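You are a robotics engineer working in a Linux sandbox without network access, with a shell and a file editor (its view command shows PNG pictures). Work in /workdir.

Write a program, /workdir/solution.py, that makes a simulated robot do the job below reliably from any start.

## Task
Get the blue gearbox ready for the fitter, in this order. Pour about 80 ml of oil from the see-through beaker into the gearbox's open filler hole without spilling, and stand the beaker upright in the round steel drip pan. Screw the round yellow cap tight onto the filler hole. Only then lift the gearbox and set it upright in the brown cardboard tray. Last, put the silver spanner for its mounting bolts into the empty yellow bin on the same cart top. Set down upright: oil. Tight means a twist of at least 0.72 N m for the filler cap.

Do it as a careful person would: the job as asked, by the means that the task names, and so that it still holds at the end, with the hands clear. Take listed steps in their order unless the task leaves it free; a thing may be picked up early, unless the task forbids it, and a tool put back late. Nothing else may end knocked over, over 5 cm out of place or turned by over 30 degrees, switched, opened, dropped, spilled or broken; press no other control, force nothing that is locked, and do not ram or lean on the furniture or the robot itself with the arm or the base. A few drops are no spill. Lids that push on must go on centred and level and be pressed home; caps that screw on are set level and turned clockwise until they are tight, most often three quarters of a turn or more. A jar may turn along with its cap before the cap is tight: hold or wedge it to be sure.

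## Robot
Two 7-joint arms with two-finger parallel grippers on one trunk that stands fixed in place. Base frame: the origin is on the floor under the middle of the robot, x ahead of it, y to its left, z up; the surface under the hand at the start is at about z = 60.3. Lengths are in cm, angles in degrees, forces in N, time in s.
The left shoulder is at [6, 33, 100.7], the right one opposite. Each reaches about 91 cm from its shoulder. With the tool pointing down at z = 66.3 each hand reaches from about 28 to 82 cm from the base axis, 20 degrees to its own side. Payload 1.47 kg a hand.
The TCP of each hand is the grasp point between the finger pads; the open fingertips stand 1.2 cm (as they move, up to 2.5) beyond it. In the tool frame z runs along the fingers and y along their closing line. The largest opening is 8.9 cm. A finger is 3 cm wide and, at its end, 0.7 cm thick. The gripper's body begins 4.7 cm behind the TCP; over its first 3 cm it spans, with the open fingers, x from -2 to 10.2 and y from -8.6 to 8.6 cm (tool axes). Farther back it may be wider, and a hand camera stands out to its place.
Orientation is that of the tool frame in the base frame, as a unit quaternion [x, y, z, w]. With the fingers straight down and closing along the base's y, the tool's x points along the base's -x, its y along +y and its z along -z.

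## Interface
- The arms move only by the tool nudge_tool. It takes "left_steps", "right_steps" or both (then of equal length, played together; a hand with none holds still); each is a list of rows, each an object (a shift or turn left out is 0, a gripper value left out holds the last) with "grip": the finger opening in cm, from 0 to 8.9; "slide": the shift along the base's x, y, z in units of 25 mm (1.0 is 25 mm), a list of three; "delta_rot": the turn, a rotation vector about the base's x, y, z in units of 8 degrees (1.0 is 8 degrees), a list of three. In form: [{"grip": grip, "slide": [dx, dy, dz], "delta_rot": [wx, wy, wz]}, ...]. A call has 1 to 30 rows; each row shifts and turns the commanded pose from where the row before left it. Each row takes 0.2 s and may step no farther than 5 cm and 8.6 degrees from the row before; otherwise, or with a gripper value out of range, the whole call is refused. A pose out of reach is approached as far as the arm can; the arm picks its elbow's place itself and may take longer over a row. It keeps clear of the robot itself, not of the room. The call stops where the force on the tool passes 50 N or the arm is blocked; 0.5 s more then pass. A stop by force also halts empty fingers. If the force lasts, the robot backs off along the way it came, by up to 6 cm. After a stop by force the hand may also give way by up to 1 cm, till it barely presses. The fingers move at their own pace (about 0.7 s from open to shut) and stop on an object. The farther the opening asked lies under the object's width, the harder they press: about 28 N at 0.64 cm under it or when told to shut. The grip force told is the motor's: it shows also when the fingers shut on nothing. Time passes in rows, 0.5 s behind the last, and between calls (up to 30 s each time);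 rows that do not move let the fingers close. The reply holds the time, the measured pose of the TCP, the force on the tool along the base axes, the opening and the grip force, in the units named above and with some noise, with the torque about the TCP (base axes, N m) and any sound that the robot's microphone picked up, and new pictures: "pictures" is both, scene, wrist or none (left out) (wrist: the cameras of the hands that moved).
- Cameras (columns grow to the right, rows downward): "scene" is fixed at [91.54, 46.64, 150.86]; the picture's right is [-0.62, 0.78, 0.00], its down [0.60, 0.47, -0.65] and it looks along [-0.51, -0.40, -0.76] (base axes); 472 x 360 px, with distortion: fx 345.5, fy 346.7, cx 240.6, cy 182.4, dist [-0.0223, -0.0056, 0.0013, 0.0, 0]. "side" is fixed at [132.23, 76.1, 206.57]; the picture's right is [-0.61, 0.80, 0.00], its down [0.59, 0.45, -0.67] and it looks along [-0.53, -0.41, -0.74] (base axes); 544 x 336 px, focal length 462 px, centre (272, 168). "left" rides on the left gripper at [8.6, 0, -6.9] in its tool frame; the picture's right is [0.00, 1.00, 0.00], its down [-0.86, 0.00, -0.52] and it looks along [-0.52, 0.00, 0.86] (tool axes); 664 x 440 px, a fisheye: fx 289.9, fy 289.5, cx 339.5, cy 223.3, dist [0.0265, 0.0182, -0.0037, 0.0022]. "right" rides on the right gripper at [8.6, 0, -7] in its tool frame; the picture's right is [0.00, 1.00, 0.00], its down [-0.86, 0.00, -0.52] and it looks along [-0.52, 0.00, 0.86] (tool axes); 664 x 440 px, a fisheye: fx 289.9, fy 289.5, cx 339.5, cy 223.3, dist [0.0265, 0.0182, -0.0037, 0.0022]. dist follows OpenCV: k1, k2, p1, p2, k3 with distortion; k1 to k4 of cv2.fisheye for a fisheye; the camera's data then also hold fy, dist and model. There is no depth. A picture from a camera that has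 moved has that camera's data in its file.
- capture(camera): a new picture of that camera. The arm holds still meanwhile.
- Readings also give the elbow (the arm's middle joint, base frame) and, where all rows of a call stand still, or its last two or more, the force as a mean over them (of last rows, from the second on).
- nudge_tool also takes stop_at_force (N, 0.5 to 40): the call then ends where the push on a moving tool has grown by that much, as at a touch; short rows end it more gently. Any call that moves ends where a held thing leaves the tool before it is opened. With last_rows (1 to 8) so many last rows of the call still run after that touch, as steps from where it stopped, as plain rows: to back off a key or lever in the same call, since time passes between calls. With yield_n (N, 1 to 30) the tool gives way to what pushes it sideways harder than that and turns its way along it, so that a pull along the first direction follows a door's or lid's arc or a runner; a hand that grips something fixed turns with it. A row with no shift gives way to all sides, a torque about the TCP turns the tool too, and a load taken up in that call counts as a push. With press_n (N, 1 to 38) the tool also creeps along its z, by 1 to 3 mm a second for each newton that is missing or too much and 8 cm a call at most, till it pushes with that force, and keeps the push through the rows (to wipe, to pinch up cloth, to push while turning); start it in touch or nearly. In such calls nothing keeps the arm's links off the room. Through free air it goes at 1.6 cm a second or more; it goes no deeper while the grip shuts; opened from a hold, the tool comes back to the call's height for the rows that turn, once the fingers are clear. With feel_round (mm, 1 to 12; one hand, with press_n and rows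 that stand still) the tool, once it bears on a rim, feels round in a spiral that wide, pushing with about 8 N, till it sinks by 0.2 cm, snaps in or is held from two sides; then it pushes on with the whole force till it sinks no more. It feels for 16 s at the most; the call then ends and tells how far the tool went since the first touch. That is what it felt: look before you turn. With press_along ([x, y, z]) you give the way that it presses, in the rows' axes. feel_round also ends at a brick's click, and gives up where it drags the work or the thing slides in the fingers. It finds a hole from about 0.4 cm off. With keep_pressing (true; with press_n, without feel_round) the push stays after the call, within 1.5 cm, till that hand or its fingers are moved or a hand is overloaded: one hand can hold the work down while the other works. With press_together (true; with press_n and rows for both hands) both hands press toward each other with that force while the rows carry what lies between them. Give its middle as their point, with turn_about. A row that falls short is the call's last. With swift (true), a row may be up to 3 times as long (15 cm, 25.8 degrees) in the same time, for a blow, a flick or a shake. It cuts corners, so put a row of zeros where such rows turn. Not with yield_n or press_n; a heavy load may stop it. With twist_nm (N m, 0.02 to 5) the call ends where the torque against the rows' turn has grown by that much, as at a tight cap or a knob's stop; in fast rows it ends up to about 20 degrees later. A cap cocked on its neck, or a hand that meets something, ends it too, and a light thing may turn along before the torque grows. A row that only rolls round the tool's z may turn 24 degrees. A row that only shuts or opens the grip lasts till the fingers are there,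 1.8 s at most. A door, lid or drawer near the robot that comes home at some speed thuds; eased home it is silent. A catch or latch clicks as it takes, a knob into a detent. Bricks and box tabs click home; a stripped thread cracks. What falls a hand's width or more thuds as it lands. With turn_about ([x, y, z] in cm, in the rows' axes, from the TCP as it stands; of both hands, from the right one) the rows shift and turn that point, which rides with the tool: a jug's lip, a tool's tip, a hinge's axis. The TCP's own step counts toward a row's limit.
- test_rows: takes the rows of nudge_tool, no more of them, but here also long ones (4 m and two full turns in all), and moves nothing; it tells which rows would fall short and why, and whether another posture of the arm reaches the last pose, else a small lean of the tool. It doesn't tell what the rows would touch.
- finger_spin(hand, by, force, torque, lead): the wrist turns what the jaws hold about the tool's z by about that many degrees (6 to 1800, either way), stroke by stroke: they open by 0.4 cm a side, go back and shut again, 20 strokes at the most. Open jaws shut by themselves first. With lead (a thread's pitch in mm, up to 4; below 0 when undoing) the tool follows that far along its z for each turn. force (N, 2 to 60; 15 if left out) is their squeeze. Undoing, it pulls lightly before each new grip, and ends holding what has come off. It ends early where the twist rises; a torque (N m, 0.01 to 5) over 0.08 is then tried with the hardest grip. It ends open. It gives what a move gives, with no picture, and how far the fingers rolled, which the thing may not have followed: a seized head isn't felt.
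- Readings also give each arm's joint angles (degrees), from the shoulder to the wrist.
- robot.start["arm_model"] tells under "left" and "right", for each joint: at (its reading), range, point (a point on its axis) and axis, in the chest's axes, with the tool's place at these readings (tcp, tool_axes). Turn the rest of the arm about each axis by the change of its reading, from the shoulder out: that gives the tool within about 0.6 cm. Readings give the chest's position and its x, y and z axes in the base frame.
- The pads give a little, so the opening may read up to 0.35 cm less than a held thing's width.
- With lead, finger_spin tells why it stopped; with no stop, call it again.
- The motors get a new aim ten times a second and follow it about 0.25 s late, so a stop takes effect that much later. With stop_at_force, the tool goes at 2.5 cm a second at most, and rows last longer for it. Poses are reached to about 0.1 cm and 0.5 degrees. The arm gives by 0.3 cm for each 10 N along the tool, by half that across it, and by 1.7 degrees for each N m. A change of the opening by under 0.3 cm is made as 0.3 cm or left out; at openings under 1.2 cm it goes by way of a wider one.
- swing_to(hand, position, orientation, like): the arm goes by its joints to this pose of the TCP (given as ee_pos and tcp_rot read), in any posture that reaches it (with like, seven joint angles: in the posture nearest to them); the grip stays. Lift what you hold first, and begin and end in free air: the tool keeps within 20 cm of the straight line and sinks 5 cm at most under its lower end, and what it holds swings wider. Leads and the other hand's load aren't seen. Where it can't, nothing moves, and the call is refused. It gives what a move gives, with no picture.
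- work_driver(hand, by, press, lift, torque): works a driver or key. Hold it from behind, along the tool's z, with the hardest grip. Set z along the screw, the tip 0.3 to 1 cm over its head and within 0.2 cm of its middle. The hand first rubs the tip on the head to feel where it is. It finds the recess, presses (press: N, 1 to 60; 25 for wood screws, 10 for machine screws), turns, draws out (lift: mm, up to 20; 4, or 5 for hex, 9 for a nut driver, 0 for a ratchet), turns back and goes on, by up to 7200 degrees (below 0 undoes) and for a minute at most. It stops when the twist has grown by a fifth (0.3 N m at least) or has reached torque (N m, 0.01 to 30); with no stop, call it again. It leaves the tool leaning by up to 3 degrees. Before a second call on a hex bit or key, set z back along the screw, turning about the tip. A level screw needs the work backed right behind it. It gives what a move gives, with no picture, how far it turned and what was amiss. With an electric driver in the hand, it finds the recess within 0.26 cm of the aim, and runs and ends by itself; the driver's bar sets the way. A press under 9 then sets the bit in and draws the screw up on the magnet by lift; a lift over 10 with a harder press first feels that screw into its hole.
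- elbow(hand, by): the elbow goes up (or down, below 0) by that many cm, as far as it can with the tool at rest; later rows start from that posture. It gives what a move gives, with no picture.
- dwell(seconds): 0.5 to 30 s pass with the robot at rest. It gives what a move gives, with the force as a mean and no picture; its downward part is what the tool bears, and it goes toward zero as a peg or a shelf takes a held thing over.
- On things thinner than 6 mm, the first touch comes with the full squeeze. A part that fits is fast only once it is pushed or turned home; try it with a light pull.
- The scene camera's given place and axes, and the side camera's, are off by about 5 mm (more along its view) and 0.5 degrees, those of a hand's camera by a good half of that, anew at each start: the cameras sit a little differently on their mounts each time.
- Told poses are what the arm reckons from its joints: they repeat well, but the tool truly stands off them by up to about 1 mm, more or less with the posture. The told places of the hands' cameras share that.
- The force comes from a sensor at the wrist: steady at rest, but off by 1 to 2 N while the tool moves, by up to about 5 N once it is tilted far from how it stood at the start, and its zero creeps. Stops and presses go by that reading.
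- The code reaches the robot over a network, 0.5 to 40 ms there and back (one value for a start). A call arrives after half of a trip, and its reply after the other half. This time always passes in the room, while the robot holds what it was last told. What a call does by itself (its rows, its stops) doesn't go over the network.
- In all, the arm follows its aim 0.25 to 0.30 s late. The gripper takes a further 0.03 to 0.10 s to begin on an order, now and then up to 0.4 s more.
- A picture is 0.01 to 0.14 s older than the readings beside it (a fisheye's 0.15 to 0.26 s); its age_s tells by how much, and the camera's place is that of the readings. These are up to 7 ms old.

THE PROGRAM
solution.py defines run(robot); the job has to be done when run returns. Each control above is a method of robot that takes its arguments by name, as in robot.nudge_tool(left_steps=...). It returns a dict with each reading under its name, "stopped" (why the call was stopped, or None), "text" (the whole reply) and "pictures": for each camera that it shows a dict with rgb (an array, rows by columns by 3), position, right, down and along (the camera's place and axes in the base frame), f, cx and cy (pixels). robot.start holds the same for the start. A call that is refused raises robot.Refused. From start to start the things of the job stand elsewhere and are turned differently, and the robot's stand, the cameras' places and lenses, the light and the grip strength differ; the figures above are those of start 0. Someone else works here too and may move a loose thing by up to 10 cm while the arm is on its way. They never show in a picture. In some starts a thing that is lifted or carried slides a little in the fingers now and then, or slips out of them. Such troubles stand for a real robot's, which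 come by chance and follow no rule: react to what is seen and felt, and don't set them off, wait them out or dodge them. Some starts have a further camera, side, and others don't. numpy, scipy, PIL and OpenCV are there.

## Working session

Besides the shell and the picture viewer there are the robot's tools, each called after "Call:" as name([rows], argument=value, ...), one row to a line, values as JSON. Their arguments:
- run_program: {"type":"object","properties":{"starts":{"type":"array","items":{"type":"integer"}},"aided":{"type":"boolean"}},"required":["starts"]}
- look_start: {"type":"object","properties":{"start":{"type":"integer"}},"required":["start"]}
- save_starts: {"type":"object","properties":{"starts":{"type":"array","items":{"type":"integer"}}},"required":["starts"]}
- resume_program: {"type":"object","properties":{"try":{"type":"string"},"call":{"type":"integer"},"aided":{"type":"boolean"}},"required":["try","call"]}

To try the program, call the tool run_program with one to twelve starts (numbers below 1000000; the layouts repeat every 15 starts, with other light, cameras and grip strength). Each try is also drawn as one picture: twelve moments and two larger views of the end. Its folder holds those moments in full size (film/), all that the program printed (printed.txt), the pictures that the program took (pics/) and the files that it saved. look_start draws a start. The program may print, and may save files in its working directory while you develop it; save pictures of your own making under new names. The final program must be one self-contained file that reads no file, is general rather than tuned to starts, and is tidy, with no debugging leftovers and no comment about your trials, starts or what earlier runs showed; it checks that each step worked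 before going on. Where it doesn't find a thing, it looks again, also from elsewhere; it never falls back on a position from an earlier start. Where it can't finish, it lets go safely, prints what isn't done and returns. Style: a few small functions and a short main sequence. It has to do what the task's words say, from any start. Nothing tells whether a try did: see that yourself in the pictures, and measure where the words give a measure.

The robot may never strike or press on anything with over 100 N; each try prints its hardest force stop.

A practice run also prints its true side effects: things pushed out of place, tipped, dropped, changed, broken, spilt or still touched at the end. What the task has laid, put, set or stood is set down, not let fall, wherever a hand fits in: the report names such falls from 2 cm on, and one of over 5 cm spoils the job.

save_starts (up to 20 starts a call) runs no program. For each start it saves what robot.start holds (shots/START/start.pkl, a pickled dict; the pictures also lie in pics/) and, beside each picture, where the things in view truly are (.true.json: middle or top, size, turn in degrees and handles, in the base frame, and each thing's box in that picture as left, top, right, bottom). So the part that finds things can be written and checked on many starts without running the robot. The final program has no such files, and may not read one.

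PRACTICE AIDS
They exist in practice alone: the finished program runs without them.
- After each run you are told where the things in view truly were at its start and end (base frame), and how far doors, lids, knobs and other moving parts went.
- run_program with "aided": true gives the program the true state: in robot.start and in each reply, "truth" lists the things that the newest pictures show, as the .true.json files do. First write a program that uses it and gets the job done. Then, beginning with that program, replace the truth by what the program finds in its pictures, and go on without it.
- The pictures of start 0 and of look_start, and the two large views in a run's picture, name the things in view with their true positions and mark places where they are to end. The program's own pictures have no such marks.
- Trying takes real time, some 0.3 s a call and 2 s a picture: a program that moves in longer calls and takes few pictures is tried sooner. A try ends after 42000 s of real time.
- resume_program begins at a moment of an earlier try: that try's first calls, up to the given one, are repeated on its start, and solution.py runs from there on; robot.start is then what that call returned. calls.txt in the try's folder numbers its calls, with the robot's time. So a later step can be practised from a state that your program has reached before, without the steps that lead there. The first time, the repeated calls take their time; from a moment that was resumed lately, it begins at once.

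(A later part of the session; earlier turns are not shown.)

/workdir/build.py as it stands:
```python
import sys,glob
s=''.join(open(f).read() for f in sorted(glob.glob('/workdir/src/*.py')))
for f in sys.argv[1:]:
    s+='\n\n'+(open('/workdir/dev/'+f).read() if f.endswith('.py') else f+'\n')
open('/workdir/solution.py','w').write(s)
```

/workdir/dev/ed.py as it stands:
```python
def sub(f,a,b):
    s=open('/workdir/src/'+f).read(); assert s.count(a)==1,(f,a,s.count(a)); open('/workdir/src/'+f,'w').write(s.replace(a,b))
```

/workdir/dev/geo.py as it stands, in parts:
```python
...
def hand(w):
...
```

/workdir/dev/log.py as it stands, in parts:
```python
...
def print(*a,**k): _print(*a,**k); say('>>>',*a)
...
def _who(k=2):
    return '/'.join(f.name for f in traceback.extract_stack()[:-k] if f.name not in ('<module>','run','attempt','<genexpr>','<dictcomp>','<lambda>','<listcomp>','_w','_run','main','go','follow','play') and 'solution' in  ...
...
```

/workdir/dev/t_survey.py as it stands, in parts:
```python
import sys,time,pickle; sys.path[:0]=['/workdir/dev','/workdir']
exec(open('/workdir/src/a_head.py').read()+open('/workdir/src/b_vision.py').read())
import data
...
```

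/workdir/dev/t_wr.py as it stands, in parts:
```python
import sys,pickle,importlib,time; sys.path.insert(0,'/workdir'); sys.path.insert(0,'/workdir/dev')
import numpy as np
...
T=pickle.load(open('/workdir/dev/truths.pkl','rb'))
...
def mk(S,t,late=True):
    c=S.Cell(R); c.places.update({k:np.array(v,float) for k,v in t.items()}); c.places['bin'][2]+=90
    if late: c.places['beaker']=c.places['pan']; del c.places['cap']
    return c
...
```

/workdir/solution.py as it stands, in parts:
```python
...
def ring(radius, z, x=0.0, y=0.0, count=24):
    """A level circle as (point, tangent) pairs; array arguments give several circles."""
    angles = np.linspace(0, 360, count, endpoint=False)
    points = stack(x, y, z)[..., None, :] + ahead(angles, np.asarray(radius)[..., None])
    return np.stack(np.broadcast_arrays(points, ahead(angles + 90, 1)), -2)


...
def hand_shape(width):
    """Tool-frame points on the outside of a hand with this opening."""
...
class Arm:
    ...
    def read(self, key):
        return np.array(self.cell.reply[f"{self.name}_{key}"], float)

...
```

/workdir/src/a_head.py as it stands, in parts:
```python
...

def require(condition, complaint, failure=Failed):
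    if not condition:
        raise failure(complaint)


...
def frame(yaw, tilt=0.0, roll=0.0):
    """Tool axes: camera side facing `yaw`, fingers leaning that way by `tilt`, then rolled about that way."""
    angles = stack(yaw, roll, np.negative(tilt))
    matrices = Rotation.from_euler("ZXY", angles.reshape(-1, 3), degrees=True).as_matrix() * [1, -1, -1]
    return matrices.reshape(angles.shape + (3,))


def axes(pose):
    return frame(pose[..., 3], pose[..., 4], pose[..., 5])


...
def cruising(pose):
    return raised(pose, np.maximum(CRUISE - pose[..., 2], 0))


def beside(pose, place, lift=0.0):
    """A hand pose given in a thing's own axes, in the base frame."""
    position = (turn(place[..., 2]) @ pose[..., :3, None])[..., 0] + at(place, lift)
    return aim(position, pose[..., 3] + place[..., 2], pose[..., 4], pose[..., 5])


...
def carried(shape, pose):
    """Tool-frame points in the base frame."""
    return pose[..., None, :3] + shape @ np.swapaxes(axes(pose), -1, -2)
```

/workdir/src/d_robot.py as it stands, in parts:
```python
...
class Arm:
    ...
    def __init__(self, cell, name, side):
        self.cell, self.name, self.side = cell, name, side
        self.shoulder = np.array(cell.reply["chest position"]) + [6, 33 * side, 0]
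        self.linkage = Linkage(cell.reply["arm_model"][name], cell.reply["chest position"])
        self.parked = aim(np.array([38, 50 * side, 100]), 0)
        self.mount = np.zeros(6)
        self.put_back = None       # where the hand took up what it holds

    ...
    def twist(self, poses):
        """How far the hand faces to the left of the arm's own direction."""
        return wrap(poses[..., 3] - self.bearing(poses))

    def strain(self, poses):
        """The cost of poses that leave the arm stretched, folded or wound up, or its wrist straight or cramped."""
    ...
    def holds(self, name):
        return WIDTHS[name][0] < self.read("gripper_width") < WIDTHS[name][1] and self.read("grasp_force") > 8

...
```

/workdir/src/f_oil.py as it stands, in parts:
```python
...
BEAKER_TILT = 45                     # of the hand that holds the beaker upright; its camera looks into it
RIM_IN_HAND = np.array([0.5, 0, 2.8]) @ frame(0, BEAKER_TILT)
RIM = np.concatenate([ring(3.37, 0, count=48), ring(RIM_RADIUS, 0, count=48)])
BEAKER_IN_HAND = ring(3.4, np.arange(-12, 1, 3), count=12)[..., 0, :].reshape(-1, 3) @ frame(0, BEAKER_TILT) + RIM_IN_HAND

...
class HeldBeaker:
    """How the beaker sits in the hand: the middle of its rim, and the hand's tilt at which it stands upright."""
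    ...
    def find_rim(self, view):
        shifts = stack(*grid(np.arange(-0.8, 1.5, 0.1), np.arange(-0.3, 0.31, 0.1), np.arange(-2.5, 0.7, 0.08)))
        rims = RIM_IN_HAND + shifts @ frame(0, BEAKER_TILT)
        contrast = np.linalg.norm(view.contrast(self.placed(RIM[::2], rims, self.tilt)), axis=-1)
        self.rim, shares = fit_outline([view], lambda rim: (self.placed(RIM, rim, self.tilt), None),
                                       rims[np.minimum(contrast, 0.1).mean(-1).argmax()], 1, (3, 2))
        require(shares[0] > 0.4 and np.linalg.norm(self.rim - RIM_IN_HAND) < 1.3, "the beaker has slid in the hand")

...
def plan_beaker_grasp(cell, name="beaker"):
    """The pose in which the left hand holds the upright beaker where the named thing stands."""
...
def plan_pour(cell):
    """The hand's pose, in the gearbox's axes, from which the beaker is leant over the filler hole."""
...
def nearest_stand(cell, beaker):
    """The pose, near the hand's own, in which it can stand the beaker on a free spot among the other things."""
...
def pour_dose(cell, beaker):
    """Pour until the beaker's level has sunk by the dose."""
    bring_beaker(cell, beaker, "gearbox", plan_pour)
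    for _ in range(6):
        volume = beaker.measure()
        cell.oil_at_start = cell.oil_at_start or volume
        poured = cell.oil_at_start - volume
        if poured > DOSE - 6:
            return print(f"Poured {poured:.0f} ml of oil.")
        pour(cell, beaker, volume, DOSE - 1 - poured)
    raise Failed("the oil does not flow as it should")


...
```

```bash
cd /workdir; cat src/b_vision.py src/i_spanner.py
```

```text
# ---------------------------------------------------------------- what things look like

def ring(radius, z, x=0.0, y=0.0, count=24):
    """A level circle as (point, tangent) pairs; array arguments give several circles."""
    angles = np.linspace(0, 360, count, endpoint=False)
    points = stack(x, y, z)[..., None, :] + ahead(angles, np.asarray(radius)[..., None])
    return np.stack(np.broadcast_arrays(points, ahead(angles + 90, 1)), -2)


def lines(z, *corners, step=1.0):
    """A level polyline and its mirror image across the x axis, as (point, tangent) pairs."""
    pairs = []
    for a, b in zip(corners, corners[1:]):
        a, b = np.append(a, z), np.append(b, z)
        count = max(1, round(np.linalg.norm(b - a) / step))
        pairs += [(a + (b - a) * (i + 0.5) / count, (b - a) / np.linalg.norm(b - a)) for i in range(count)]
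    return np.concatenate([pairs, np.array(pairs) * [1, -1, 1]])


def oblong(z, x, y, step):
    return lines(z, (-x, 0), (-x, y), (x, y), (x, 0), step=step)


SHOULDER = ring(BODY_RADIUS, TABLE + 8.38, count=36)
HOLE = ring(HOLE_RADIUS, NECK_TOP, count=36)
FITTINGS = [lines(TABLE + 1, (5.4, 5), (8.4, 5), (8.4, 2.8)), lines(TABLE + 1, (-5.4, 5), (-8.4, 5), (-8.4, 0)),
            lines(TABLE + 5.5, (8.6, 0.65), (12.6, 0.65), (12.6, 0), step=0.7),
            lines(TABLE + 5.7, (6.5, 1), (11, 1), (11, 0), step=0.7) @ turn(90).T]
PAINT = [("blue", 1, ring(4.4, TABLE + 9.2, count=8)), ("blue", 0.5, ring(0.8, TABLE + 7, x=7, count=4))]
SPANNER_END = 10.4           # from its middle


def spanner_looks(lean):
    """The spanner, lying flat or with its open end (lean > 0) or its ring propped up."""
    def propped(outline):
        return outline @ (frame(0, lean) * [1, -1, -1]).T + [[0, 0, spanner_middle(lean)], [0, 0, 0]]

    outlines = [ring(1.45, 0.6, x=-8.93, count=16), ring(0.8, 0.6, x=-8.93, count=10),
                lines(0.6, (-7.2, 0.56), (6.3, 0.56), step=1.1),
                lines(0.6, (6.6, 0.56), (8, 1.5), (10.35, 1.45), step=0.6),
                lines(0.6, (10.35, 0.74), (8.78, 0.74), (8.78, 0), step=0.6)]
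    shank, around = propped(lines(0.6, (-7, 0), (8, 0), step=2)), propped(lines(0.6, (-6, 1.6), (6, 1.6), step=3))
    return Looks(1.8, 360, [propped(outline) for outline in outlines],
                 [("glint", 1.4, shank), ("grey", 0.6, shank), ("grey", 0.6, around), ("yellow", 0.6, around)])


def spanner_middle(lean):
    return TABLE + SPANNER_END * np.sin(np.radians(abs(lean)))


# the score from which on a find is sure, the turn after which it looks alike, outlines, [(colour, weight, where)]
Looks = namedtuple("Looks", "sure period outlines patches")
LOOKS = {
    "gearbox": Looks(1.35, 360, [SHOULDER, HOLE, *FITTINGS], PAINT),
    "cap": Looks(1.8, 0, [ring(CAP_RADIUS, TABLE + 1.5, count=48), ring(CAP_RADIUS, TABLE)],
                 [("yellow", 1, ring(2, TABLE + 0.8, count=8)), ("yellow", -1, ring(4.6, TABLE + 0.8, count=8))]),
    "beaker": Looks(1.1, 0, [ring(RIM_RADIUS, TABLE + BEAKER_HEIGHT, count=60), ring(3.17, TABLE)],
                    [("tan", 0.5, ring(1.5, TABLE + 3, count=6)), ("tan", 0.3, ring(1.5, TABLE + 9, count=6)),
                     ("brown", -0.5, ring(5.5, TABLE + 3, count=6))]),
    "pan": Looks(1.05, 0, [ring(6.15, TABLE + 6, count=48), ring(5.45, TABLE + 0.3)],
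                 [("grey", 0.3, ring(3, TABLE + 2))]),
    "tray": Looks(1.6, 180, [oblong(TABLE + 4.8, 12.75, 9.8, 1.3)],
                  [("brown", 1, oblong(TABLE + 4.8, 11, 8, 5)), ("brown", -0.5, oblong(TABLE + 4.8, 15, 12, 6))]),
    "bin": Looks(1.65, 360, [lines(TABLE + 13, (-8.3, 9.6), (13.3, 9.6), (13.3, 0), step=1.3),
                             lines(TABLE + 7.4, (-13.4, 9.5), (-13.4, 0), step=1.3)],
                 [("yellow", 1, oblong(TABLE + 11, 11, 8, 5))]),
    "spanner": spanner_looks(0),
}
SPANNER_ON_EDGE = Looks(1.7, 180, [lines(TABLE + 2.2, (-7, 0.3), (7, 0.3), step=1.4),
                                   lines(TABLE + 3, (7.6, 0.4), (10.4, 0.4), (10.4, 0), step=0.5),
                                   lines(TABLE + 3, (-7.6, 0.4), (-10.4, 0.4), (-10.4, 0), step=0.5)],
                        [("glint", 2.2, lines(TABLE + 2.2, (-9, 0), (9, 0), step=1.5))])
CAPPED_GEARBOX = LOOKS["gearbox"]._replace(outlines=[SHOULDER, ring(CAP_RADIUS, CAP_TOP, count=36), *FITTINGS])


# ---------------------------------------------------------------- seeing

CELL = 0.4                   # of the grid on which things are searched for


class View:
    """A hand camera's picture, white-balanced on the gripper's body at its lower edge."""

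    def __init__(self, picture, mount):
        self.camera, self.mount = picture, mount
        rgb = cv2.GaussianBlur(picture["rgb"].astype(np.float32), (0, 0), 0.8) + 4
        column = int(picture["cx"])
        white = np.median(rgb[-15:-2, column - 60:column + 60], (0, 1))
        r, g, b = np.moveaxis(np.log(rgb / white), -1, 0)
        self.image = np.dstack([(r + g + b) / 3, (r + g) / 2 - b, r - g])    # light, yellowness, redness

    def pixels(self, points, mount=None):
        """Where points show; `mount` is the camera's shift and turn from its nominal place."""
        c, mount = self.camera, self.mount if mount is None else mount
        local = (points - c["position"]) @ np.array([c["right"], c["down"], c["along"]]).T - mount[:3]
        local = local @ Rotation.from_rotvec(mount[3:], degrees=True).as_matrix()
        across = np.hypot(local[..., 0], local[..., 1]) + 1e-9
        angle = np.arctan2(across, local[..., 2])
        scale = angle * np.polyval([*c["dist"][::-1], 1], angle ** 2) / across
        return local[..., :2] * scale[..., None] * [c["f"], c["fy"]] + [c["cx"] - 0.5, c["cy"] - 0.5]

    def trace(self, outline, mount=None):
        """An outline's pixels and its normals there (outward for a ring)."""
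        pixels = self.pixels(outline[..., 0, :], mount)
        normals = (self.pixels(outline[..., 0, :] + 0.05 * outline[..., 1, :], mount) - pixels) @ [[0, 1], [-1, 0]]
        return pixels, normals / (np.linalg.norm(normals, axis=-1, keepdims=True) + 1e-9)

    def sample(self, pixels):
        return np.stack([map_coordinates(self.image[..., i], [pixels[..., 1], pixels[..., 0]], order=1, cval=np.nan)
                         for i in range(3)], -1)

    def contrast(self, outline):
        """How the picture changes across each point of an outline."""
        pixels, normals = self.trace(outline)
        return np.nan_to_num(self.sample(pixels + normals) - self.sample(pixels - normals))


def colours(image):
    """How well each pixel fits each colour, from 0 to 1."""
    light, yellowness, redness = np.moveaxis(image, -1, 0)
    yellow = ramp(yellowness - 2 * redness, 0.35, 0.65)
    grey = ramp(abs(yellowness) + abs(redness), 0.45, 0.25) * ramp(light, -1.2, -0.7)
    thin_and_bright = cv2.morphologyEx(np.nan_to_num(light), cv2.MORPH_TOPHAT, np.ones((7, 7)))
    return {"yellow": yellow,
            "brown": ramp(redness, 0.08, 0.16) * (1 - yellow),
            "tan": ramp(yellowness, 0.0, 0.15) * (1 - yellow),
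            "blue": ramp(-yellowness - redness, 0.3, 0.55) * ramp(light, -2.0, -1.5),
            "grey": grey,
            "glint": grey * ramp(thin_and_bright, 0.04, 0.15)}


def level_maps(views, xs, ys, z):
    """Colours and edge directions (as doubled angles) in the plane at height z, over all views."""
    plane = stack(xs[:, None], ys, z)
    maps, total = {}, 0
    for view in views:
        smooth = cv2.GaussianBlur(view.image, (0, 0), 20 / max(view.camera["position"][2] - z, 10))
        image = cv2.remap(smooth, view.pixels(plane).astype(np.float32), None, cv2.INTER_LINEAR,
                          borderValue=(np.nan,) * 3)
        along_x, along_y = np.gradient(image, axis=(0, 1))
        slope = np.nan_to_num(along_x + 1j * along_y)
        layers = dict(colours(image), edge=(slope ** 2).sum(-1) / ((abs(slope) ** 2).sum(-1) + 0.025 ** 2))
        trust = (image[..., 0] > -3) * (30 / np.linalg.norm(plane - view.camera["position"], axis=-1)) ** 4
        total = total + trust
        for key, layer in layers.items():
            maps[key] = maps.get(key, 0) + np.nan_to_num(layer) * trust
    return {key: gaussian_filter(layer / (total + 0.02), 1.0)[::2, ::2].astype(layers[key].dtype)
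            for key, layer in maps.items()}


def search(views, looks, low, high, lift):
    """The few places between the corners `low` and `high` at which a thing's looks fit best, with their scores."""
    border = 50
    xs, ys = (np.arange(a - border * CELL, b + border * CELL, CELL / 2) for a, b in zip(low, high))
    outline = np.concatenate(looks.outlines)
    terms = [("edge", point, -complex(way[0], -way[1]) ** 2 / len(outline)) for point, way in outline]
    terms += [(colour, point, weight / len(where) / 2)
              for colour, weight, where in looks.patches for point in where[:, 0]]
    maps = {level: level_maps(views, xs, ys, level * CELL + lift)
            for level in {round(point[2] / CELL) for _, point, _ in terms}}

    def score_map(yaw):
        spin, total = complex(*ahead(yaw, 1)[:2]), 0
        for key, (x, y, z), weight in terms:
            offset = complex(x, y) * spin / CELL
            i, j = round(offset.real), round(offset.imag)
            layer = maps[round(z / CELL)][key][border + i:i - border, border + j:j - border]
            total = total + (layer * (weight / spin ** 2 if key == "edge" else weight)).real
        return total

    yaws = np.arange(0, max(looks.period, 1), 4)
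    scores = np.array([score_map(yaw) for yaw in yaws])
    for _ in range(4):
        k, i, j = np.unravel_index(scores.argmax(), scores.shape)
        yield np.array([low[0] + i * CELL, low[1] + j * CELL, yaws[k]]), scores[k, i, j]
        scores[:, max(i - 25, 0):i + 26, max(j - 25, 0):j + 26] = -1


def nearest_edges(view, outline, mount, reach):
    """For each point of an outline the edge nearby in the picture: its pixel, its normal and its strength."""
    pixels, normals = view.trace(outline, mount)
    steps = np.arange(-reach - 1, reach + 1.01, 0.2)
    profile = view.sample(pixels[:, None] + steps[:, None] * normals[:, None])
    contrast = np.nan_to_num(np.linalg.norm(profile[:, 8:] - profile[:, :-8], axis=-1))
    steps, peaks = steps[5:-5], contrast[:, 1:-1]
    peaks = peaks * (peaks >= np.maximum(contrast[:, 2:], contrast[:, :-2]))
    pick = (np.sqrt(peaks) * np.exp(-(steps / reach) ** 2)).argmax(1)
    return pixels + steps[pick, None] * normals, normals, ramp(peaks[np.arange(len(pick)), pick], 0.02, 0.08)


def fit_outline(views, model, guess, spread, reaches=(10, 6, 3, 2)):
    """Fit model(values) -> (outline, camera mount or None) to the edges in the views.

    Gives the values and, for each view, the share of the outline that lies on an edge.
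    """
    def misses(values):
        outline, mount = model(values)
        return np.array([((view.pixels(outline[:, 0], mount) - pixels) * normals).sum(1)
                         for view, (pixels, normals, _) in zip(views, found)])

    values = guess = np.array(guess, float)
    for reach in reaches:
        found = [nearest_edges(view, *model(values), reach) for view in views]
        strength = np.array([edges[2] for edges in found])
        values = least_squares(lambda v: np.r_[(misses(v) * strength).ravel(), (v - guess) / spread],
                               values, loss="cauchy", f_scale=reach / 3, max_nfev=15).x
    return values, ((abs(misses(values)) < 1.5) * strength).mean(1)


def refine(views, looks, place, lift=0.0):
    """A thing's exact place near a guess, and the share of its outline that shows there in the best view."""
    outline = np.concatenate(looks.outlines)
    place, shares = fit_outline(views, lambda p: (outline @ turn(p[2]).T + [at(p, lift), np.zeros(3)], None),
                                place, [2, 2, 10])
    return place, shares.max()


def find(views, looks, low, high, lift=0.0):
    """A thing's place between the corners `low` and `high`, and how sure that is."""
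    fits = [(*refine(views, looks, place, lift), score) for place, score in search(views, looks, low, high, lift)]
    return max(((place, share + score) for place, share, score in fits), key=lambda fit: fit[1])


# ---------------------------------------------------------------- the spanner

OVER_BIN = 15.5                      # the lift at which the spanner passes over the bin's wall
SPANNER_LIES = [(0, SPANNER_ON_EDGE)] + [(lean, spanner_looks(lean)) for lean in (0, -23, 23, -34, 34)]
CART_QUARTERS = stack(*grid([40, 66], [28, 2]), 0)


def look_down(arm, spot):
    """Two views of a spot from above."""
    yaws, views = arm.bearing(spot) + np.arange(-120, 121, 15)[:, None], []
    pairs = aim(at(spot, TABLE + 32) + ahead(yaws + [-31, 31], -11.7), yaws, 28)
    for viewpoint in pairs[(arm.strain(pairs) + abs(arm.twist(pairs)) / 100).max(1).argmin()]:
        arm.travel(viewpoint)
        arm.grip(OPEN)
        views.append(arm.look())
    return views


def find_spanner(cell):
    """Find the spanner, at its last place or elsewhere; gives its lean, for it may have fallen against a wall."""
    for spot in (cell.places["spanner"], cell.places["bin"], *CART_QUARTERS):
        if spot is None:
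            continue
        views = look_down(cell.left, spot)
        fits = [(*find(views, looks, *around(cell, spot, 16), FLOOR / 2), lean, looks) for lean, looks in SPANNER_LIES]
        place, sureness, lean, looks = max(fits, key=lambda fit: fit[1] - fit[3].sure)
        if sureness > looks.sure:
            cell.looks["spanner"], cell.places["spanner"] = looks, place
            return lean
    raise Failed("the spanner is out of sight")


def spanner_cost(cell, poses, shape=hand_shape(4)):
    return tight(cell.room(carried(shape, poses), skip=["spanner"])) + cell.left.strain(poses)


def plan_spanner(cell, lean):
    """The cost of moving the spanner, the left hand's pose in its axes, and the pose for laying it in the bin."""
    ends, plans = stack(*grid([-SPANNER_END, SPANNER_END], [-1.6, 1.6], [0])), []
    for flip, tilt in zip(*grid([0, 180], [0, 12])):
        corner = (-1.5 if tilt else 0, 0, fingertip(4))
        grasp = aim(np.array([0, 0, spanner_middle(lean)]), flip, tilt + (-lean if flip else lean), 0, corner)
        x, y, yaw, roll = grid(np.arange(-4, 4.1), np.arange(-4, 4.1, 2), np.arange(0, 360, 15), [-24, -12, 0, 12, 24])
        pick = beside(grasp, cell.places["spanner"])
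        drops = beside(aim(stack(x, y, TABLE + FLOOR), yaw, tilt, roll, corner), cell.places["bin"])
        cost = (spanner_cost(cell, pick) + tilt / 12 + abs(roll) / 40
                + spanner_cost(cell, drops, np.concatenate([hand_shape(4), ends @ frame(0, tilt) + corner]))
                + abs(cell.left.twist(drops) - cell.left.twist(pick)) / 150)
        plans.append((cost.min(), grasp, drops[cost.argmin()]))
    return min(plans, key=lambda plan: plan[0])


def move_spanner(cell, lean):
    def plan(cell):
        cost, grasp, _ = plan_spanner(cell, lean)
        require(cost < 10, "there is no room to move the spanner", Cramped)
        return {arm: grasp}

    arm = cell.left
    approach(cell, "spanner", plan, heights=(10, 4, 1))
    drop = plan_spanner(cell, lean)[2]
    arm.touch_down(1.6)
    arm.go(raised(arm.pose, 0.1), 0.1)
    try:
        arm.take_up("spanner")
        arm.go(raised(arm.pose, drop[2] + OVER_BIN - arm.pose[2]))
        arm.go(raised(drop, OVER_BIN))
        require(in_place(cell, "bin", [arm.look()], slack=2), "the bin has moved")
        require(arm.holds("spanner"), "the spanner has slipped out")
        arm.set_down(drop, 3, clear=OVER_BIN, force=6, slack=3.5)
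    finally:
        if not arm.holds("spanner"):
            cell.places["spanner"] = at(arm.pose, 0)


def way_into_the_open(cell):
    """The shift that takes the spanner clear of other things and toward the cart's middle."""
    place, shifts = cell.places["spanner"], ahead(np.arange(0, 360, 15), 10)
    points = at(place, TABLE) + ahead(place[2], np.linspace(-SPANNER_END, SPANNER_END, 5)) + shifts[:, None]
    off_middle = np.linalg.norm(place[:2] + shifts[:, :2] - (48, 10), axis=1)
    return shifts[(10 * tight(cell.room(points, skip=["spanner"])) + off_middle / 10).argmin()]


def drag_spanner(cell, lean, shift):
    """Slide the spanner along under the fingertips."""
    def plan(cell):
        along, yaw, tilt = grid(np.arange(-6, 6.1, 3), np.arange(0, 360, 15), [-30, -20, 20, 34, 50])
        spots = stack(along, 0, spanner_middle(lean) + along * np.tan(np.radians(lean)) + 0.6)
        presses = aim(spots, yaw, tilt, 0, stack(-1.5 * np.sign(tilt), 0, fingertip(0)))
        poses = beside(presses, cell.places["spanner"])
        cost = (spanner_cost(cell, poses) + spanner_cost(cell, shifted(poses, shift))
                + abs(along + 6 * np.sign(lean)) / 3)
        return {arm: presses[cheapest(cost / 2, "reach the spanner")]}

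    arm = cell.left
    approach(cell, "spanner", plan, heights=(10, 3))
    arm.grip(0)
    require(arm.touch_down(4.5), "the fingers do not meet the spanner")
    cell.play({arm: arm.path_to(shifted(arm.pose, shift))}, 0.2, press_n=6, press_along=[0, 0, -1])
    cell.places["spanner"] = at(arm.pose, 0)


def stow_spanner(cell):
    for _ in range(5):
        lean = find_spanner(cell)
        middle = at(cell.places["spanner"], TABLE)
        inside = [cell.inside(middle + ahead(cell.places["spanner"][2], along), "bin") for along in (0, -8.5, 8.5)]
        if all(inside):
            return
        cell.left.grip(4)
        try:
            move_spanner(cell, lean)
        except Cramped:
            drag_spanner(cell, lean, at(cell.places["bin"], TABLE) - middle if inside[0] else way_into_the_open(cell))
    raise Failed("the spanner does not get into the bin")
```

```bash
cd /workdir; cat src/g_cap.py src/h_carry.py
```

```text
# ---------------------------------------------------------------- the cap

TIGHT = 0.9                          # N m
CAP_GRIP = 0.7                       # the grasp point above the cap's top
CAP_TRAVEL = 0.4                     # from lying on the neck to tight
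STROKE = 280                         # the most that the hand turns clockwise with one grip


def plan_from_above(cell, name, z, stroke=0):
    """The best pose of the right hand, pointing down, over a thing's middle, with room for a clockwise stroke."""
    grasps = aim(np.array([0, 0, z]), np.arange(0, 360, 10)[:, None] - np.linspace(0, stroke, 25))
    poses = beside(grasps, cell.places[name])
    cost = tight(cell.room(carried(hand_shape(OPEN), poses), skip=[name])) + cell.right.strain(poses)
    return {cell.right: grasps[cheapest(cost.max(1), f"reach the {name}")][0]}


def find_held_cap(arm):
    """The middle of the held cap's top, in the tool frame."""
    def model(offset):
        return ring(CAP_RADIUS, 0, count=60) + [carried(offset[None], arm.pose)[0], np.zeros(3)], None

    offset, shares = fit_outline([arm.look()], model, [0, 0, CAP_GRIP], 0.5, (16, 10, 6, 3, 2))
    require(arm.holds("cap") and shares[0] > 0.6, "the cap does not sit right in the hand")
    return offset


def set_cap_on(cell):
    """Set the cap level on the filler neck; gives the pose from which to turn it."""
    arm = cell.right
    approach(cell, "cap", lambda c: plan_from_above(c, "cap", TABLE + 1.5 + CAP_GRIP))
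    arm.take_up("cap")
    grasp = approach(cell, "gearbox", lambda c: plan_from_above(c, "gearbox", CAP_TOP + CAP_GRIP, STROKE), (10, 6, 3.4))
    start = beside(grasp[arm], cell.places["gearbox"])
    seat = aim(at(start, CAP_TOP + CAP_TRAVEL), start[3], offset=find_held_cap(arm))
    arm.go(raised(seat, 1.5), 0.2)
    require(arm.touch_down(2.2), "the cap does not meet the neck")
    if arm.pose[2] - seat[2] > 0.35:
        cell.call("nudge_tool", right_steps=[{}] * 5, press_n=8, feel_round=4)
    require(arm.holds("cap") and arm.pose[2] - seat[2] < 0.35, "the cap does not sit on the neck")
    arm.grip(8)
    arm.put_back = None
    cell.looks["gearbox"] = CAPPED_GEARBOX
    del cell.looks["cap"], cell.places["cap"]
    return start


def fit_cap(cell):
    """Set the cap on the filler neck and run it down the thread until it begins to bite."""
    arm = cell.right
    arm.grip(OPEN)
    if "cap" in cell.places:
        start = set_cap_on(cell)
    else:
        approach(cell, "gearbox", lambda c: plan_from_above(c, "gearbox", CAP_TOP + CAP_GRIP, STROKE))
        start = arm.pose
    for _ in range(4):
        arm.go(start, 1.1)
        arm.grip(0)
        require(arm.holds("cap"), "the hand has missed the cap")
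        stroke = np.linspace(start, start - [0, 0, CAP_TRAVEL, STROKE, 0, 0])
        bites = cell.play({arm: stroke}, 1, twist_nm=0.2)
        arm.grip(8)
        if bites:
            arm.rise()
            return relocate(cell, "gearbox", [arm.look()])
    raise Failed("the cap does not catch the thread")


def plan_tightening(cell):
    """Poses in the gearbox's axes: of one hand on a shaft, then of the other on the cap."""
    shaft, tilt, roll = grid([0, 90], [30, 45, 55, 65], [-30, -15, 0, 15, 30])
    holds = aim(ahead(shaft, np.where(shaft, 9.4, 11.3), TABLE + 5.6), shaft + 180, tilt, roll, (0, 0, 1.2))
    turns = aim(np.array([0, 0, CAP_TOP + CAP_GRIP]), np.arange(0, 360, 10)[:, None] - [0, 20, 40])
    place = cell.places["gearbox"]
    hold_poses, turn_poses = beside(holds, place), beside(turns, place)
    hold_points, turn_points = carried(hand_shape(5), hold_poses), carried(hand_shape(8), turn_poses)
    room = np.minimum(cell.room(hold_points, skip=["gearbox"]),
                      3 * clearance(hold_points, HOUSING + FEET_AND_BOSS, place))
    apart = np.array([[cdist(a, b.reshape(-1, 3)).min() for b in turn_points] for a in hold_points])
    cost = np.array([(tight(room) + holder.strain(hold_poses) + abs(roll) / 100
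                      + 8 * tight(15 + holder.side * (wrist(hold_poses)[:, 1] - place[1])))[:, None]
                     + 2 * tight(apart - 2) + turner.strain(turn_poses).max(1)
                     for holder, turner in (cell.arms, cell.arms[::-1])])
    holder, hold, turning = cheapest(cost, "hold the gearbox")
    plan = {cell.arms[holder]: holds[hold], cell.arms[1 - holder]: turns[turning, 0]}
    for arm, width in zip(plan, (5, 8)):
        arm.grip(width)
    return plan


def tighten_cap(cell):
    """Hold the gearbox by a shaft and turn the cap until it is tight."""
    holder, turner = approach(cell, "gearbox", plan_tightening)
    holder.grip(0)
    require(holder.holds("shaft"), "the hand has missed the shaft")
    start, twist = turner.pose, 0
    for _ in range(10):
        zero = turner.read("torque")[2]
        turner.grip(0)
        require(turner.holds("cap"), "the hand has missed the cap")
        while twist < TIGHT and start[3] - turner.pose[3] < 40:
            step = 1 if twist > 0.3 else 2.5
            cell.call("nudge_tool", **{f"{turner.name}_steps": [{"delta_rot": [0, 0, -step / 8]}, {}, {}]})
            twist = turner.read("torque")[2] - zero
        turner.grip(8)
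        if twist >= TIGHT:
            break
        turner.go(start)
    holder.grip(5)
    for arm in (turner, holder):
        arm.rise()
    require(twist >= TIGHT, "the cap does not get tight")
    print(f"Tightened the cap with {twist:.2f} N m.")


# ---------------------------------------------------------------- the gearbox

WEIGHT = 21.5                        # N: too much for one hand, so one takes the cap and the other a shaft
OPENINGS = OPEN, 3.8                 # of the hand at the cap and of the hand at the shaft
CAP_SHARE = 0.58                     # of the weight
STAND_OFF = 3.6                      # hands come down and leave this far behind their grips
LOW, OVER_WALL, ALOFT = 2.5, 7, 19   # lifts above the cart
ELBOW_OUT = [-15, 45, 25, -25, 0, -25, 0]     # spares the shoulder
FOOTPRINT = np.concatenate([oblong(TABLE, 8.4, 5, 1.5)[:, 0], ring(BODY_RADIUS, TABLE)[:, 0],
                            stack([10.5, 12.6, 0, 0], [0, 0, 8, 11], TABLE + 3.7)])


def carrying_grasps():
    """Poses in the gearbox's axes: on the cap, on a shaft, and the cost of each pair of them."""
    caps = aim(np.array([0, 0, CAP_TOP]), *grid(np.arange(0, 360, 10), [0, 20, 40, 55]))
    shaft, tilt, roll = grid([0, 90], [-44, -32, -18, 34, 45, 56, 66], np.arange(-48, 49, 12))
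    spots = ahead(shaft, np.where(shaft, 8.6, 10.9), TABLE + 5.6)
    shafts = aim(spots, shaft + 180 * (tilt > 0), tilt, roll, (0, 0, 0.7))
    cap_hands, shaft_hands = (carried(hand_shape(width), poses) for width, poses in zip(OPENINGS, (caps, shafts)))
    apart = np.array([[cdist(a, b).min() for b in shaft_hands] for a in cap_hands])
    return caps, shafts, 3 * tight(apart - 3.5) + 0.1 * tight(clearance(shaft_hands, HOUSING + FEET_AND_BOSS))


CAP_GRASPS, SHAFT_GRASPS, CROWDING = carrying_grasps()


def footprints(places):
    return FOOTPRINT @ np.swapaxes(turn(places[..., 2]), -1, -2) + at(places, 0)[..., None, :]


def tray_room(cell, places, within=True):
    """The least distance of the gearbox from the tray's wall, seen from above."""
    return clearance(footprints(places) * [1, 1, 0] + [0, 0, TABLE], SOLIDS["tray"], cell.places["tray"], within)


def tray_spots(cell, yaw):
    """The two places in which the gearbox fits the tray, each turned the short way from this yaw."""
    yaws = yaw + wrap(cell.places["tray"][2] + np.array([0, 180]) - yaw)
    nearer = -0.7 * np.cos(np.radians(yaws))
    return at(cell.places["tray"][:2] + (turn(yaws) @ stack(nearer - 2.1, -2.7, 0)[..., None])[:, :2, 0], yaws)


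def route(cell, here, there):
    """The gearbox's stations (x, y, yaw, lift) from one place to another: low, unless they come near the tray."""
    places = np.linspace(here, there, 2 + int(max(np.hypot(*(there - here)[:2]) / 4, abs(there - here)[2] / 10)))
    lift = OVER_WALL if tray_room(cell, places, within=False).min() < 3 else LOW
    floors = FLOOR * (tray_room(cell, places) > -2)
    return np.c_[[here, *places, there], [floors[0], *[lift] * len(places), floors[-1]]]


def rehearse(arm, grasps, stations):
    """For each grasp: the cost of a route to the arm, the arm's posture above its start, and its links on the way."""
    aloft = np.linspace([0, 0, 0, ALOFT], 0, 3, endpoint=False)
    stations = np.concatenate([stations[0] + aloft, stations, stations[-1] + aloft[::-1]])
    poses = beside(grasps, stations[:, None], stations[:, 3:])
    joints, _ = arm.linkage.reach(arm.plain_posture(poses[-1]) + ELBOW_OUT, poses[-1], 20)
    cost, links = 0, []
    for pose in poses[::-1]:
        before, (joints, miss) = joints, arm.linkage.reach(joints, pose, 4)
        links.append(arm.linkage.links(joints)[0][:, 3:7])
        cost = np.maximum(cost, 10 * tight(arm.linkage.strength(joints) - WEIGHT / 2) + 20 * miss
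                          + 20 * tight(arm.linkage.leeway(joints) - 10) + 20 * tight(68 - abs(joints[:, 3] - 90))
                          + 5 * tight(172 - abs(arm.twist(pose))) + 1.5 * (joints[:, 0] / 90) ** 2
                          + (abs(joints - before).max(1) / 25) ** 2
                          + 4 * tight(clearance(links[-1], SOLIDS["robot"]) - 6)
                          + 3 * tight(arm.cell.room(links[-1][:, 1:2], skip=["gearbox"]) - WRIST_RADIUS - 1))
    return cost + (grasps[:, 4] / 60) ** 2, joints, np.stack(links, 1)


def best_grips(cell, here, there):
    """The cost of a carry, and for the hand at the cap and the one at a shaft: its grasp and its first posture."""
    stations, best = route(cell, here, there), (np.inf, None)
    hands = carried(hand_shape(OPENINGS[1]), beside(SHAFT_GRASPS[:, None], stations, stations[:, 3]))
    load = footprints(stations[1:]) + stack(0, 0, stations[1:, 3:])
    room = sum(tight(cell.room(points, skip=["gearbox"])).max(-1) for points in (hands, load)) / 2
    for upper, lower in (cell.arms, cell.arms[::-1]):
        cap_cost, cap_joints, cap_links = rehearse(upper, CAP_GRASPS, stations)
        shaft_cost, shaft_joints, shaft_links = rehearse(lower, SHAFT_GRASPS, stations)
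        cost = cap_cost[:, None] + shaft_cost + room + CROWDING
        caps, shafts = np.unravel_index(cost.argsort(None)[:300], cost.shape)
        apart = np.linalg.norm(cap_links[caps, :, :, None] - shaft_links[shafts, :, None], axis=-1).min((1, 2, 3))
        cost = cost[caps, shafts] + 10 * tight(apart - 17)
        cap, shaft = caps[cost.argmin()], shafts[cost.argmin()]
        if cost.min() < best[0]:
            best = cost.min(), {upper: (CAP_GRASPS[cap], cap_joints[cap]),
                                lower: (SHAFT_GRASPS[shaft], shaft_joints[shaft])}
    return best


def plan_carry(cell):
    """The next place for the gearbox: in the tray or, if it has to be turned far, first on the way there."""
    here = cell.places["gearbox"]
    goals = tray_spots(cell, here[2])
    plans = [(best_grips(cell, here, goal)[0], *goal) for goal in goals]
    stages = [(at(here + way * (goal - here), goal[2] + swivel), goal)
              for goal in goals for way in (0.15, 0.4) for swivel in (-40, 0, 40)]
    for cost, *stage in sorted((best_grips(cell, stage, goal)[0], *stage) for stage, goal in stages):
        for hops in (1, 2):
            spot = here + (stage - here) / hops
            if cost + 4 * hops < min(plans)[0] and cell.room(footprints(spot), skip=["gearbox"]) > 3:
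                plans.append((cost + hops * (2 + best_grips(cell, here, spot)[0] / 3), *spot))
    plans = np.array(plans)
    return plans[cheapest(plans[:, 0] / 2, "carry the gearbox")][1:]


def plan_grips(cell, goal):
    """Swing the hands to above their grips for a carry; gives their poses just behind these."""
    here = cell.places["gearbox"]
    cost, grips = best_grips(cell, here, goal)
    require(cost < 40, "there is no room to carry the gearbox")
    for (arm, (grasp, posture)), width in zip(grips.items(), OPENINGS):
        arm.grip(width)
        arm.swing(beside(backed_off(grasp, STAND_OFF), here, ALOFT), posture)
    return {arm: backed_off(grasp, STAND_OFF) for arm, (grasp, _) in grips.items()}


class HeldGearbox:
    """The gearbox between the hand at its cap and the hand at a shaft."""

    def __init__(self, cell, grasps):
        self.cell, self.grasps = cell, grasps
        self.upper, self.lower = grasps
        self.unloaded = {arm: arm.read("force")[2] for arm in grasps}

    def station(self):
        """The gearbox's (x, y, yaw, lift), by where the hands are."""
        shaft, shaft_at_rest = complex(*(self.lower.pose - self.upper.pose)[:2]), complex(*self.grasps[self.lower][:2])
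        lift = min(arm.pose[2] - grasp[2] for arm, grasp in self.grasps.items())
        return np.r_[self.upper.pose[:2], np.angle(shaft / shaft_at_rest, deg=True), lift]

    def held(self):
        return self.upper.holds("cap") and self.lower.holds("shaft")

    def loads(self):
        return np.array([self.unloaded[arm] - arm.read("force")[2] for arm in self.grasps])

    def move(self, stations, pace, **options):
        """Move on through these stations, evening out the hands' loads; tells whether the motion was stopped."""
        stations = np.array([self.station(), *stations])
        stations[:, 2] = np.unwrap(stations[:, 2], period=360)
        excess = self.loads() - self.loads().sum() * np.array([CAP_SHARE, 1 - CAP_SHARE])
        paths = {arm: beside(grasp, stations, stations[:, 3] - np.linspace(0, 0.025 * load, len(stations)))
                 for (arm, grasp), load in zip(self.grasps.items(), excess)}
        return self.cell.play(paths, pace, **options)

    def haul(self, stations):
        """Lift the gearbox to the first of these stations and carry it to the last, making up for the arms' sag."""
        for leg in (stations[:1], stations[:1], *np.array_split(stations[1:], (len(stations) + 2) // 4)):
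            require(not self.move(leg, GENTLE), f"the carry was stopped: {self.cell.reply['stopped']}")
            require(self.held(), "the gearbox has slipped")

    def land(self):
        """Lower the gearbox until the hands bear nothing; gives its station."""
        if self.upper.holds("cap"):
            self.move([[*self.station()[:3], FLOOR + 0.5]], 0.2, stop_at_force=6)
        else:
            self.lower.touch_down(self.lower.pose[2] - self.grasps[self.lower][2], force=15)
        for _ in range(15):
            self.cell.call("dwell", seconds=0.5)
            if self.loads().max() < 2:
                break
            self.cell.play({arm: arm.path_to(raised(arm.pose, -0.04 * load))
                            for arm, load in zip(self.grasps, self.loads())}, 0.1)
        return self.station()

    def rescue(self, start, goal):
        """Bring a lifted gearbox back to its start or, if it has slipped and one end trails in the tray, on."""
        now = self.station()
        far_end = at(self.upper.pose - 0.7 * (self.lower.pose - self.upper.pose), TABLE)
        trails = not self.upper.holds("cap") and self.cell.inside(far_end, "tray")
        place = goal if trails else start
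        if now[3] > 1:
            self.move(route(self.cell, now[:3], at(place, now[2] + wrap(place[2] - now[2])))[1:-1], GENTLE)
            self.land()


def carry_gearbox(cell, goal):
    """Carry the gearbox to a place with both hands."""
    grasps = approach(cell, "gearbox", lambda c: plan_grips(c, goal), (10, 4, 0))
    here = cell.places["gearbox"]
    grasps = {arm: backed_off(pose, -STAND_OFF) for arm, pose in grasps.items()}
    cell.go({arm: beside(grasp, here) for arm, grasp in grasps.items()}, 0.2, stop_at_force=8)
    cell.call("dwell", seconds=0.5)
    gearbox = HeldGearbox(cell, grasps)
    cell.call("nudge_tool", left_steps=[{"grip": 0}], right_steps=[{"grip": 0}])
    try:
        require(gearbox.held(), "the hands have missed the gearbox")
        gearbox.haul(route(cell, here, goal)[1:-1])
        if tray_room(cell, goal) > 0:
            require(in_place(cell, "tray", [arm.look() for arm in grasps]), "the tray has moved")
        require(gearbox.land()[3] < FLOOR + 1, "something is in the way of the gearbox")
    except Failed:
        gearbox.rescue(here, goal)
        raise
    finally:
        cell.places["gearbox"] = gearbox.station()[:3]
        cell.call("nudge_tool", **{f"{arm.name}_steps": [{"grip": width}] for arm, width in zip(grasps, OPENINGS)})
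        cell.play({arm: np.array([arm.pose, backed_off(arm.pose, STAND_OFF)]) for arm in grasps}, 0.2)
        cell.play({arm: np.array([arm.pose, raised(arm.pose, ALOFT)]) for arm in grasps}, GENTLE)


def pack_gearbox(cell):
    for _ in range(4):
        if tray_room(cell, cell.places["gearbox"]) > -0.3:
            del cell.looks["gearbox"], cell.looks["tray"]
            return
        goal = plan_carry(cell)
        carry_gearbox(cell, goal)
        views = [arm.look() for arm in cell.arms]
        relocate(cell, "gearbox", views)
        if tray_room(cell, goal) > 0:
            relocate(cell, "tray", views)
        for arm in cell.arms:
            arm.park()
    raise Failed("the gearbox does not get into the tray")
```

```bash
cd /workdir; cat > /tmp/e.py <<'EOF'
import sys; sys.path.insert(0,'/workdir/dev')
from ed import sub
sub('a_head.py','''def require(''','''class Slid(Failed):
    """A load has slid in the hand."""


def require(''')
sub('d_robot.py','''        self.put_back = None       # where the hand took up what it holds''','''        self.put_back = None         # the pose in which the hand can put back what it holds''')
sub('f_oil.py','''BEAKER_IN_HAND = ring(3.4, np.arange(-12, 1, 3), count=12)[..., 0, :].reshape(-1, 3) @ frame(0, BEAKER_TILT) + RIM_IN_HAND''',
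'''BEAKER_IN_HAND = RIM_IN_HAND + np.vstack(ring(3.4, np.arange(-12, 1, 3), count=12))[:, 0] @ frame(0, BEAKER_TILT)''')
sub('f_oil.py','''        require(shares[0] > 0.4 and np.linalg.norm(self.rim - RIM_IN_HAND) < 1.3, "the beaker has slid in the hand")''',
'''        require(shares[0] > 0.4 and np.linalg.norm(self.rim - RIM_IN_HAND) < 1.3, "the beaker has slid", Slid)''')
sub('f_oil.py','''            return print(f"Poured {poured:.0f} ml of oil.")
''','''            print(f"Poured {poured:.0f} ml of oil.")
            return
''')
sub('f_oil.py','''    finally:
        if arm.holds("beaker"):
            arm.put_back = nearest_stand(cell, HeldBeaker(arm))''','''    except Slid:
        arm.put_back = nearest_stand(cell, HeldBeaker(arm))
        raise''')
EOF
python3 /tmp/e.py; python3 build.py; awk 'length>120{print FILENAME": "FNR": "length}' solution.py; python3 -m pyflakes solution.py 2>&1 | head
cat > dev/t_ns.py <<'EOF'
from t_wr import *
from scipy.spatial.transform import Rotation
np.set_printoptions(precision=1,suppress=True)
def setpose(c,a,p):
    c.reply=dict(c.reply); c.reply[a.name+'_ee_pos']=p[:3]; c.reply[a.name+'_tcp_rot']=Rotation.from_matrix(N.axes(p)).as_quat()
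for n,t in T.items():
    c=mk(N,t,False); a=c.left
    g=N.beside(N.plan_beaker_grasp(c)[a],c.places['beaker']); c1=N.LAST
    p=N.beside(N.plan_pour(c)[a],c.places['gearbox']); c2=N.LAST
    q=N.beside(N.plan_beaker_grasp(c,'pan')[a],c.places['pan']); c3=N.LAST
    s=f'{n:2d} tw {a.twist(g):4.0f} {a.twist(p):4.0f} {a.twist(q):4.0f} c {c1:.1f} {c2:.1f} {c3:.1f}'
    for here in (g,p,q):
        a.put_back=g; setpose(c,a,N.cruising(here)); t0=time.time()
        o=N.nearest_stand(c,N.HeldBeaker(a))
        room=c.room(N.carried(np.concatenate([N.hand_shape(N.OPEN),N.BEAKER_IN_HAND]),o),skip=['beaker'])
        spot=N.carried(N.RIM_IN_HAND[None],o)[0,:2]
        s+=f' | {"back" if np.allclose(o,g) else spot} d{np.hypot(*(o-here)[:2]):.0f} tw{a.twist(o)-a.twist(here):.0f} room{room:.1f} st{a.strain(o):.1f} {time.time()-t0:.1f}s'
    print(s,flush=True)
EOF
cd dev; OMP_NUM_THREADS=1 python3 t_ns.py
```

```text
python3.13: No module named pyflakes
 0 tw  -91  -44 -115 c 2.2 1.2 2.2 | back d0 tw0 room3.4 st0.9 0.3s | [36.2  7.2] d11 tw-15 room2.5 st1.0 0.2s | [25.1 11.6] d15 tw0 room3.5 st1.0 0.3s
 1 tw  -73  -76 -101 c 1.8 0.9 1.7 | back d0 tw0 room4.3 st0.8 0.3s | [47.4  7.8] d9 tw-9 room4.1 st0.9 0.2s | [41.7 12.6] d13 tw0 room2.4 st0.9 0.2s
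 2 tw  -59  -44 -110 c 1.9 1.1 1.7 | back d0 tw0 room6.4 st0.9 0.2s | [37.   3.9] d12 tw-10 room3.9 st0.9 0.2s | [43.  27.6] d12 tw-4 room2.4 st0.8 0.2s
 3 tw   70  -87  -93 c 4.3 1.2 1.6 | [72.3 20.4] d2 tw1 room3.7 st0.9 0.2s | [43.4 13.9] d9 tw-13 room2.7 st0.9 0.2s | [43.4 15.6] d13 tw14 room2.9 st0.8 0.2s
 4 tw  -53  -97 -116 c 2.0 1.8 1.9 | back d0 tw0 room4.3 st0.9 0.2s | [39.6  3.4] d12 tw15 room4.0 st0.9 0.2s | [27.5 20.4] d14 tw5 room3.6 st0.9 0.2s
 5 tw   59 -114 -109 c 4.0 1.5 1.8 | back d0 tw0 room2.9 st0.9 0.2s | [37.4  8.1] d19 tw2 room4.3 st1.0 0.2s | [31.5 17.5] d14 tw-2 room3.4 st0.9 0.2s
 6 tw  -47  -86  -93 c 2.1 0.9 1.6 | back d0 tw0 room3.1 st0.9 0.2s | [44.5  5.7] d11 tw-4 room1.6 st0.8 0.2s | [44.5  5.7] d12 tw3 room1.6 st0.8 0.2s
 7 tw   59  -63 -109 c 6.5 1.0 1.7 | [77.  16.1] d4 tw3 room3.9 st1.2 0.2s | [51.  -1.2] d14 tw-10 room4.1 st0.9 0.2s | [31.5 26.5] d14 tw0 room4.2 st0.9 0.2s
 8 tw   78  -58 -102 c 4.1 2.0 1.7 | back d0 tw0 room2.8 st0.9 0.2s | [42.7 -6.4] d10 tw-7 room2.6 st0.8 0.2s | [48.7 29.7] d15 tw-2 room4.1 st0.8 0.2s
 9 tw  -93  -79 -102 c 2.2 0.9 1.7 | [45.5 12.2] d3 tw4 room3.2 st0.8 0.2s | [45.5  7.7] d9 tw-6 room2.7 st0.9 0.2s | [43.  12.2] d14 tw0 room3.1 st0.9 0.2s
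10 tw  -83  -27 -107 c 1.6 1.5 1.7 | back d0 tw0 room2.7 st0.7 0.3s | [39.   6.9] d14 tw-14 room4.6 st1.2 0.3s | [44.8 26.3] d15 tw-5 room4.4 st0.8 0.2s
11 tw  -70  -63 -100 c 1.6 1.6 1.8 | back d0 tw0 room4.2 st0.7 0.3s | [44.8 -2.1] d12 tw-13 room5.0 st0.8 0.2s | [33.7 35.4] d15 tw-0 room4.9 st0.8 0.2s
12 tw  -45  -93  -88 c 3.4 1.5 1.6 | [64.8 -1.2] d5 tw4 room3.7 st1.0 0.3s | [47.6 -8.9] d11 tw-8 room4.5 st1.1 0.2s | [41.9  4. ] d13 tw13 room3.6 st0.8 0.2s
13 tw  -61  -58  -97 c 2.3 1.0 1.8 | [52.9 12.5] d2 tw2 room3.3 st0.9 0.2s | [40.9  9.1] d11 tw-15 room3.3 st0.8 0.2s | [43.9 15.8] d13 tw-0 room2.3 st0.9 0.2s
14 tw  -73  -46  -98 c 2.0 1.0 1.8 | back d0 tw0 room5.6 st0.9 0.3s | [29.9  2.6] d10 tw-0 room3.5 st1.5 0.2s | [42.3  7.7] d15 tw0 room3.9 st0.9 0.3s
```

```bash
cd /workdir; cat > dev/f1.py <<'EOF'
_fr=HeldBeaker.find_rim; _n=[0]
def find_rim(self,view):
    _fr(self,view)
    if 'bring_beaker' in _who(1):
        _n[0]+=1
        if _n[0] in (1,3): raise Slid('forced')
HeldBeaker.find_rim=find_rim
STEPS=STEPS[:2]
EOF
python3 build.py log.py f1.py; python3 -c "import ast;ast.parse(open('solution.py').read())"
```

```text
(no output)
```

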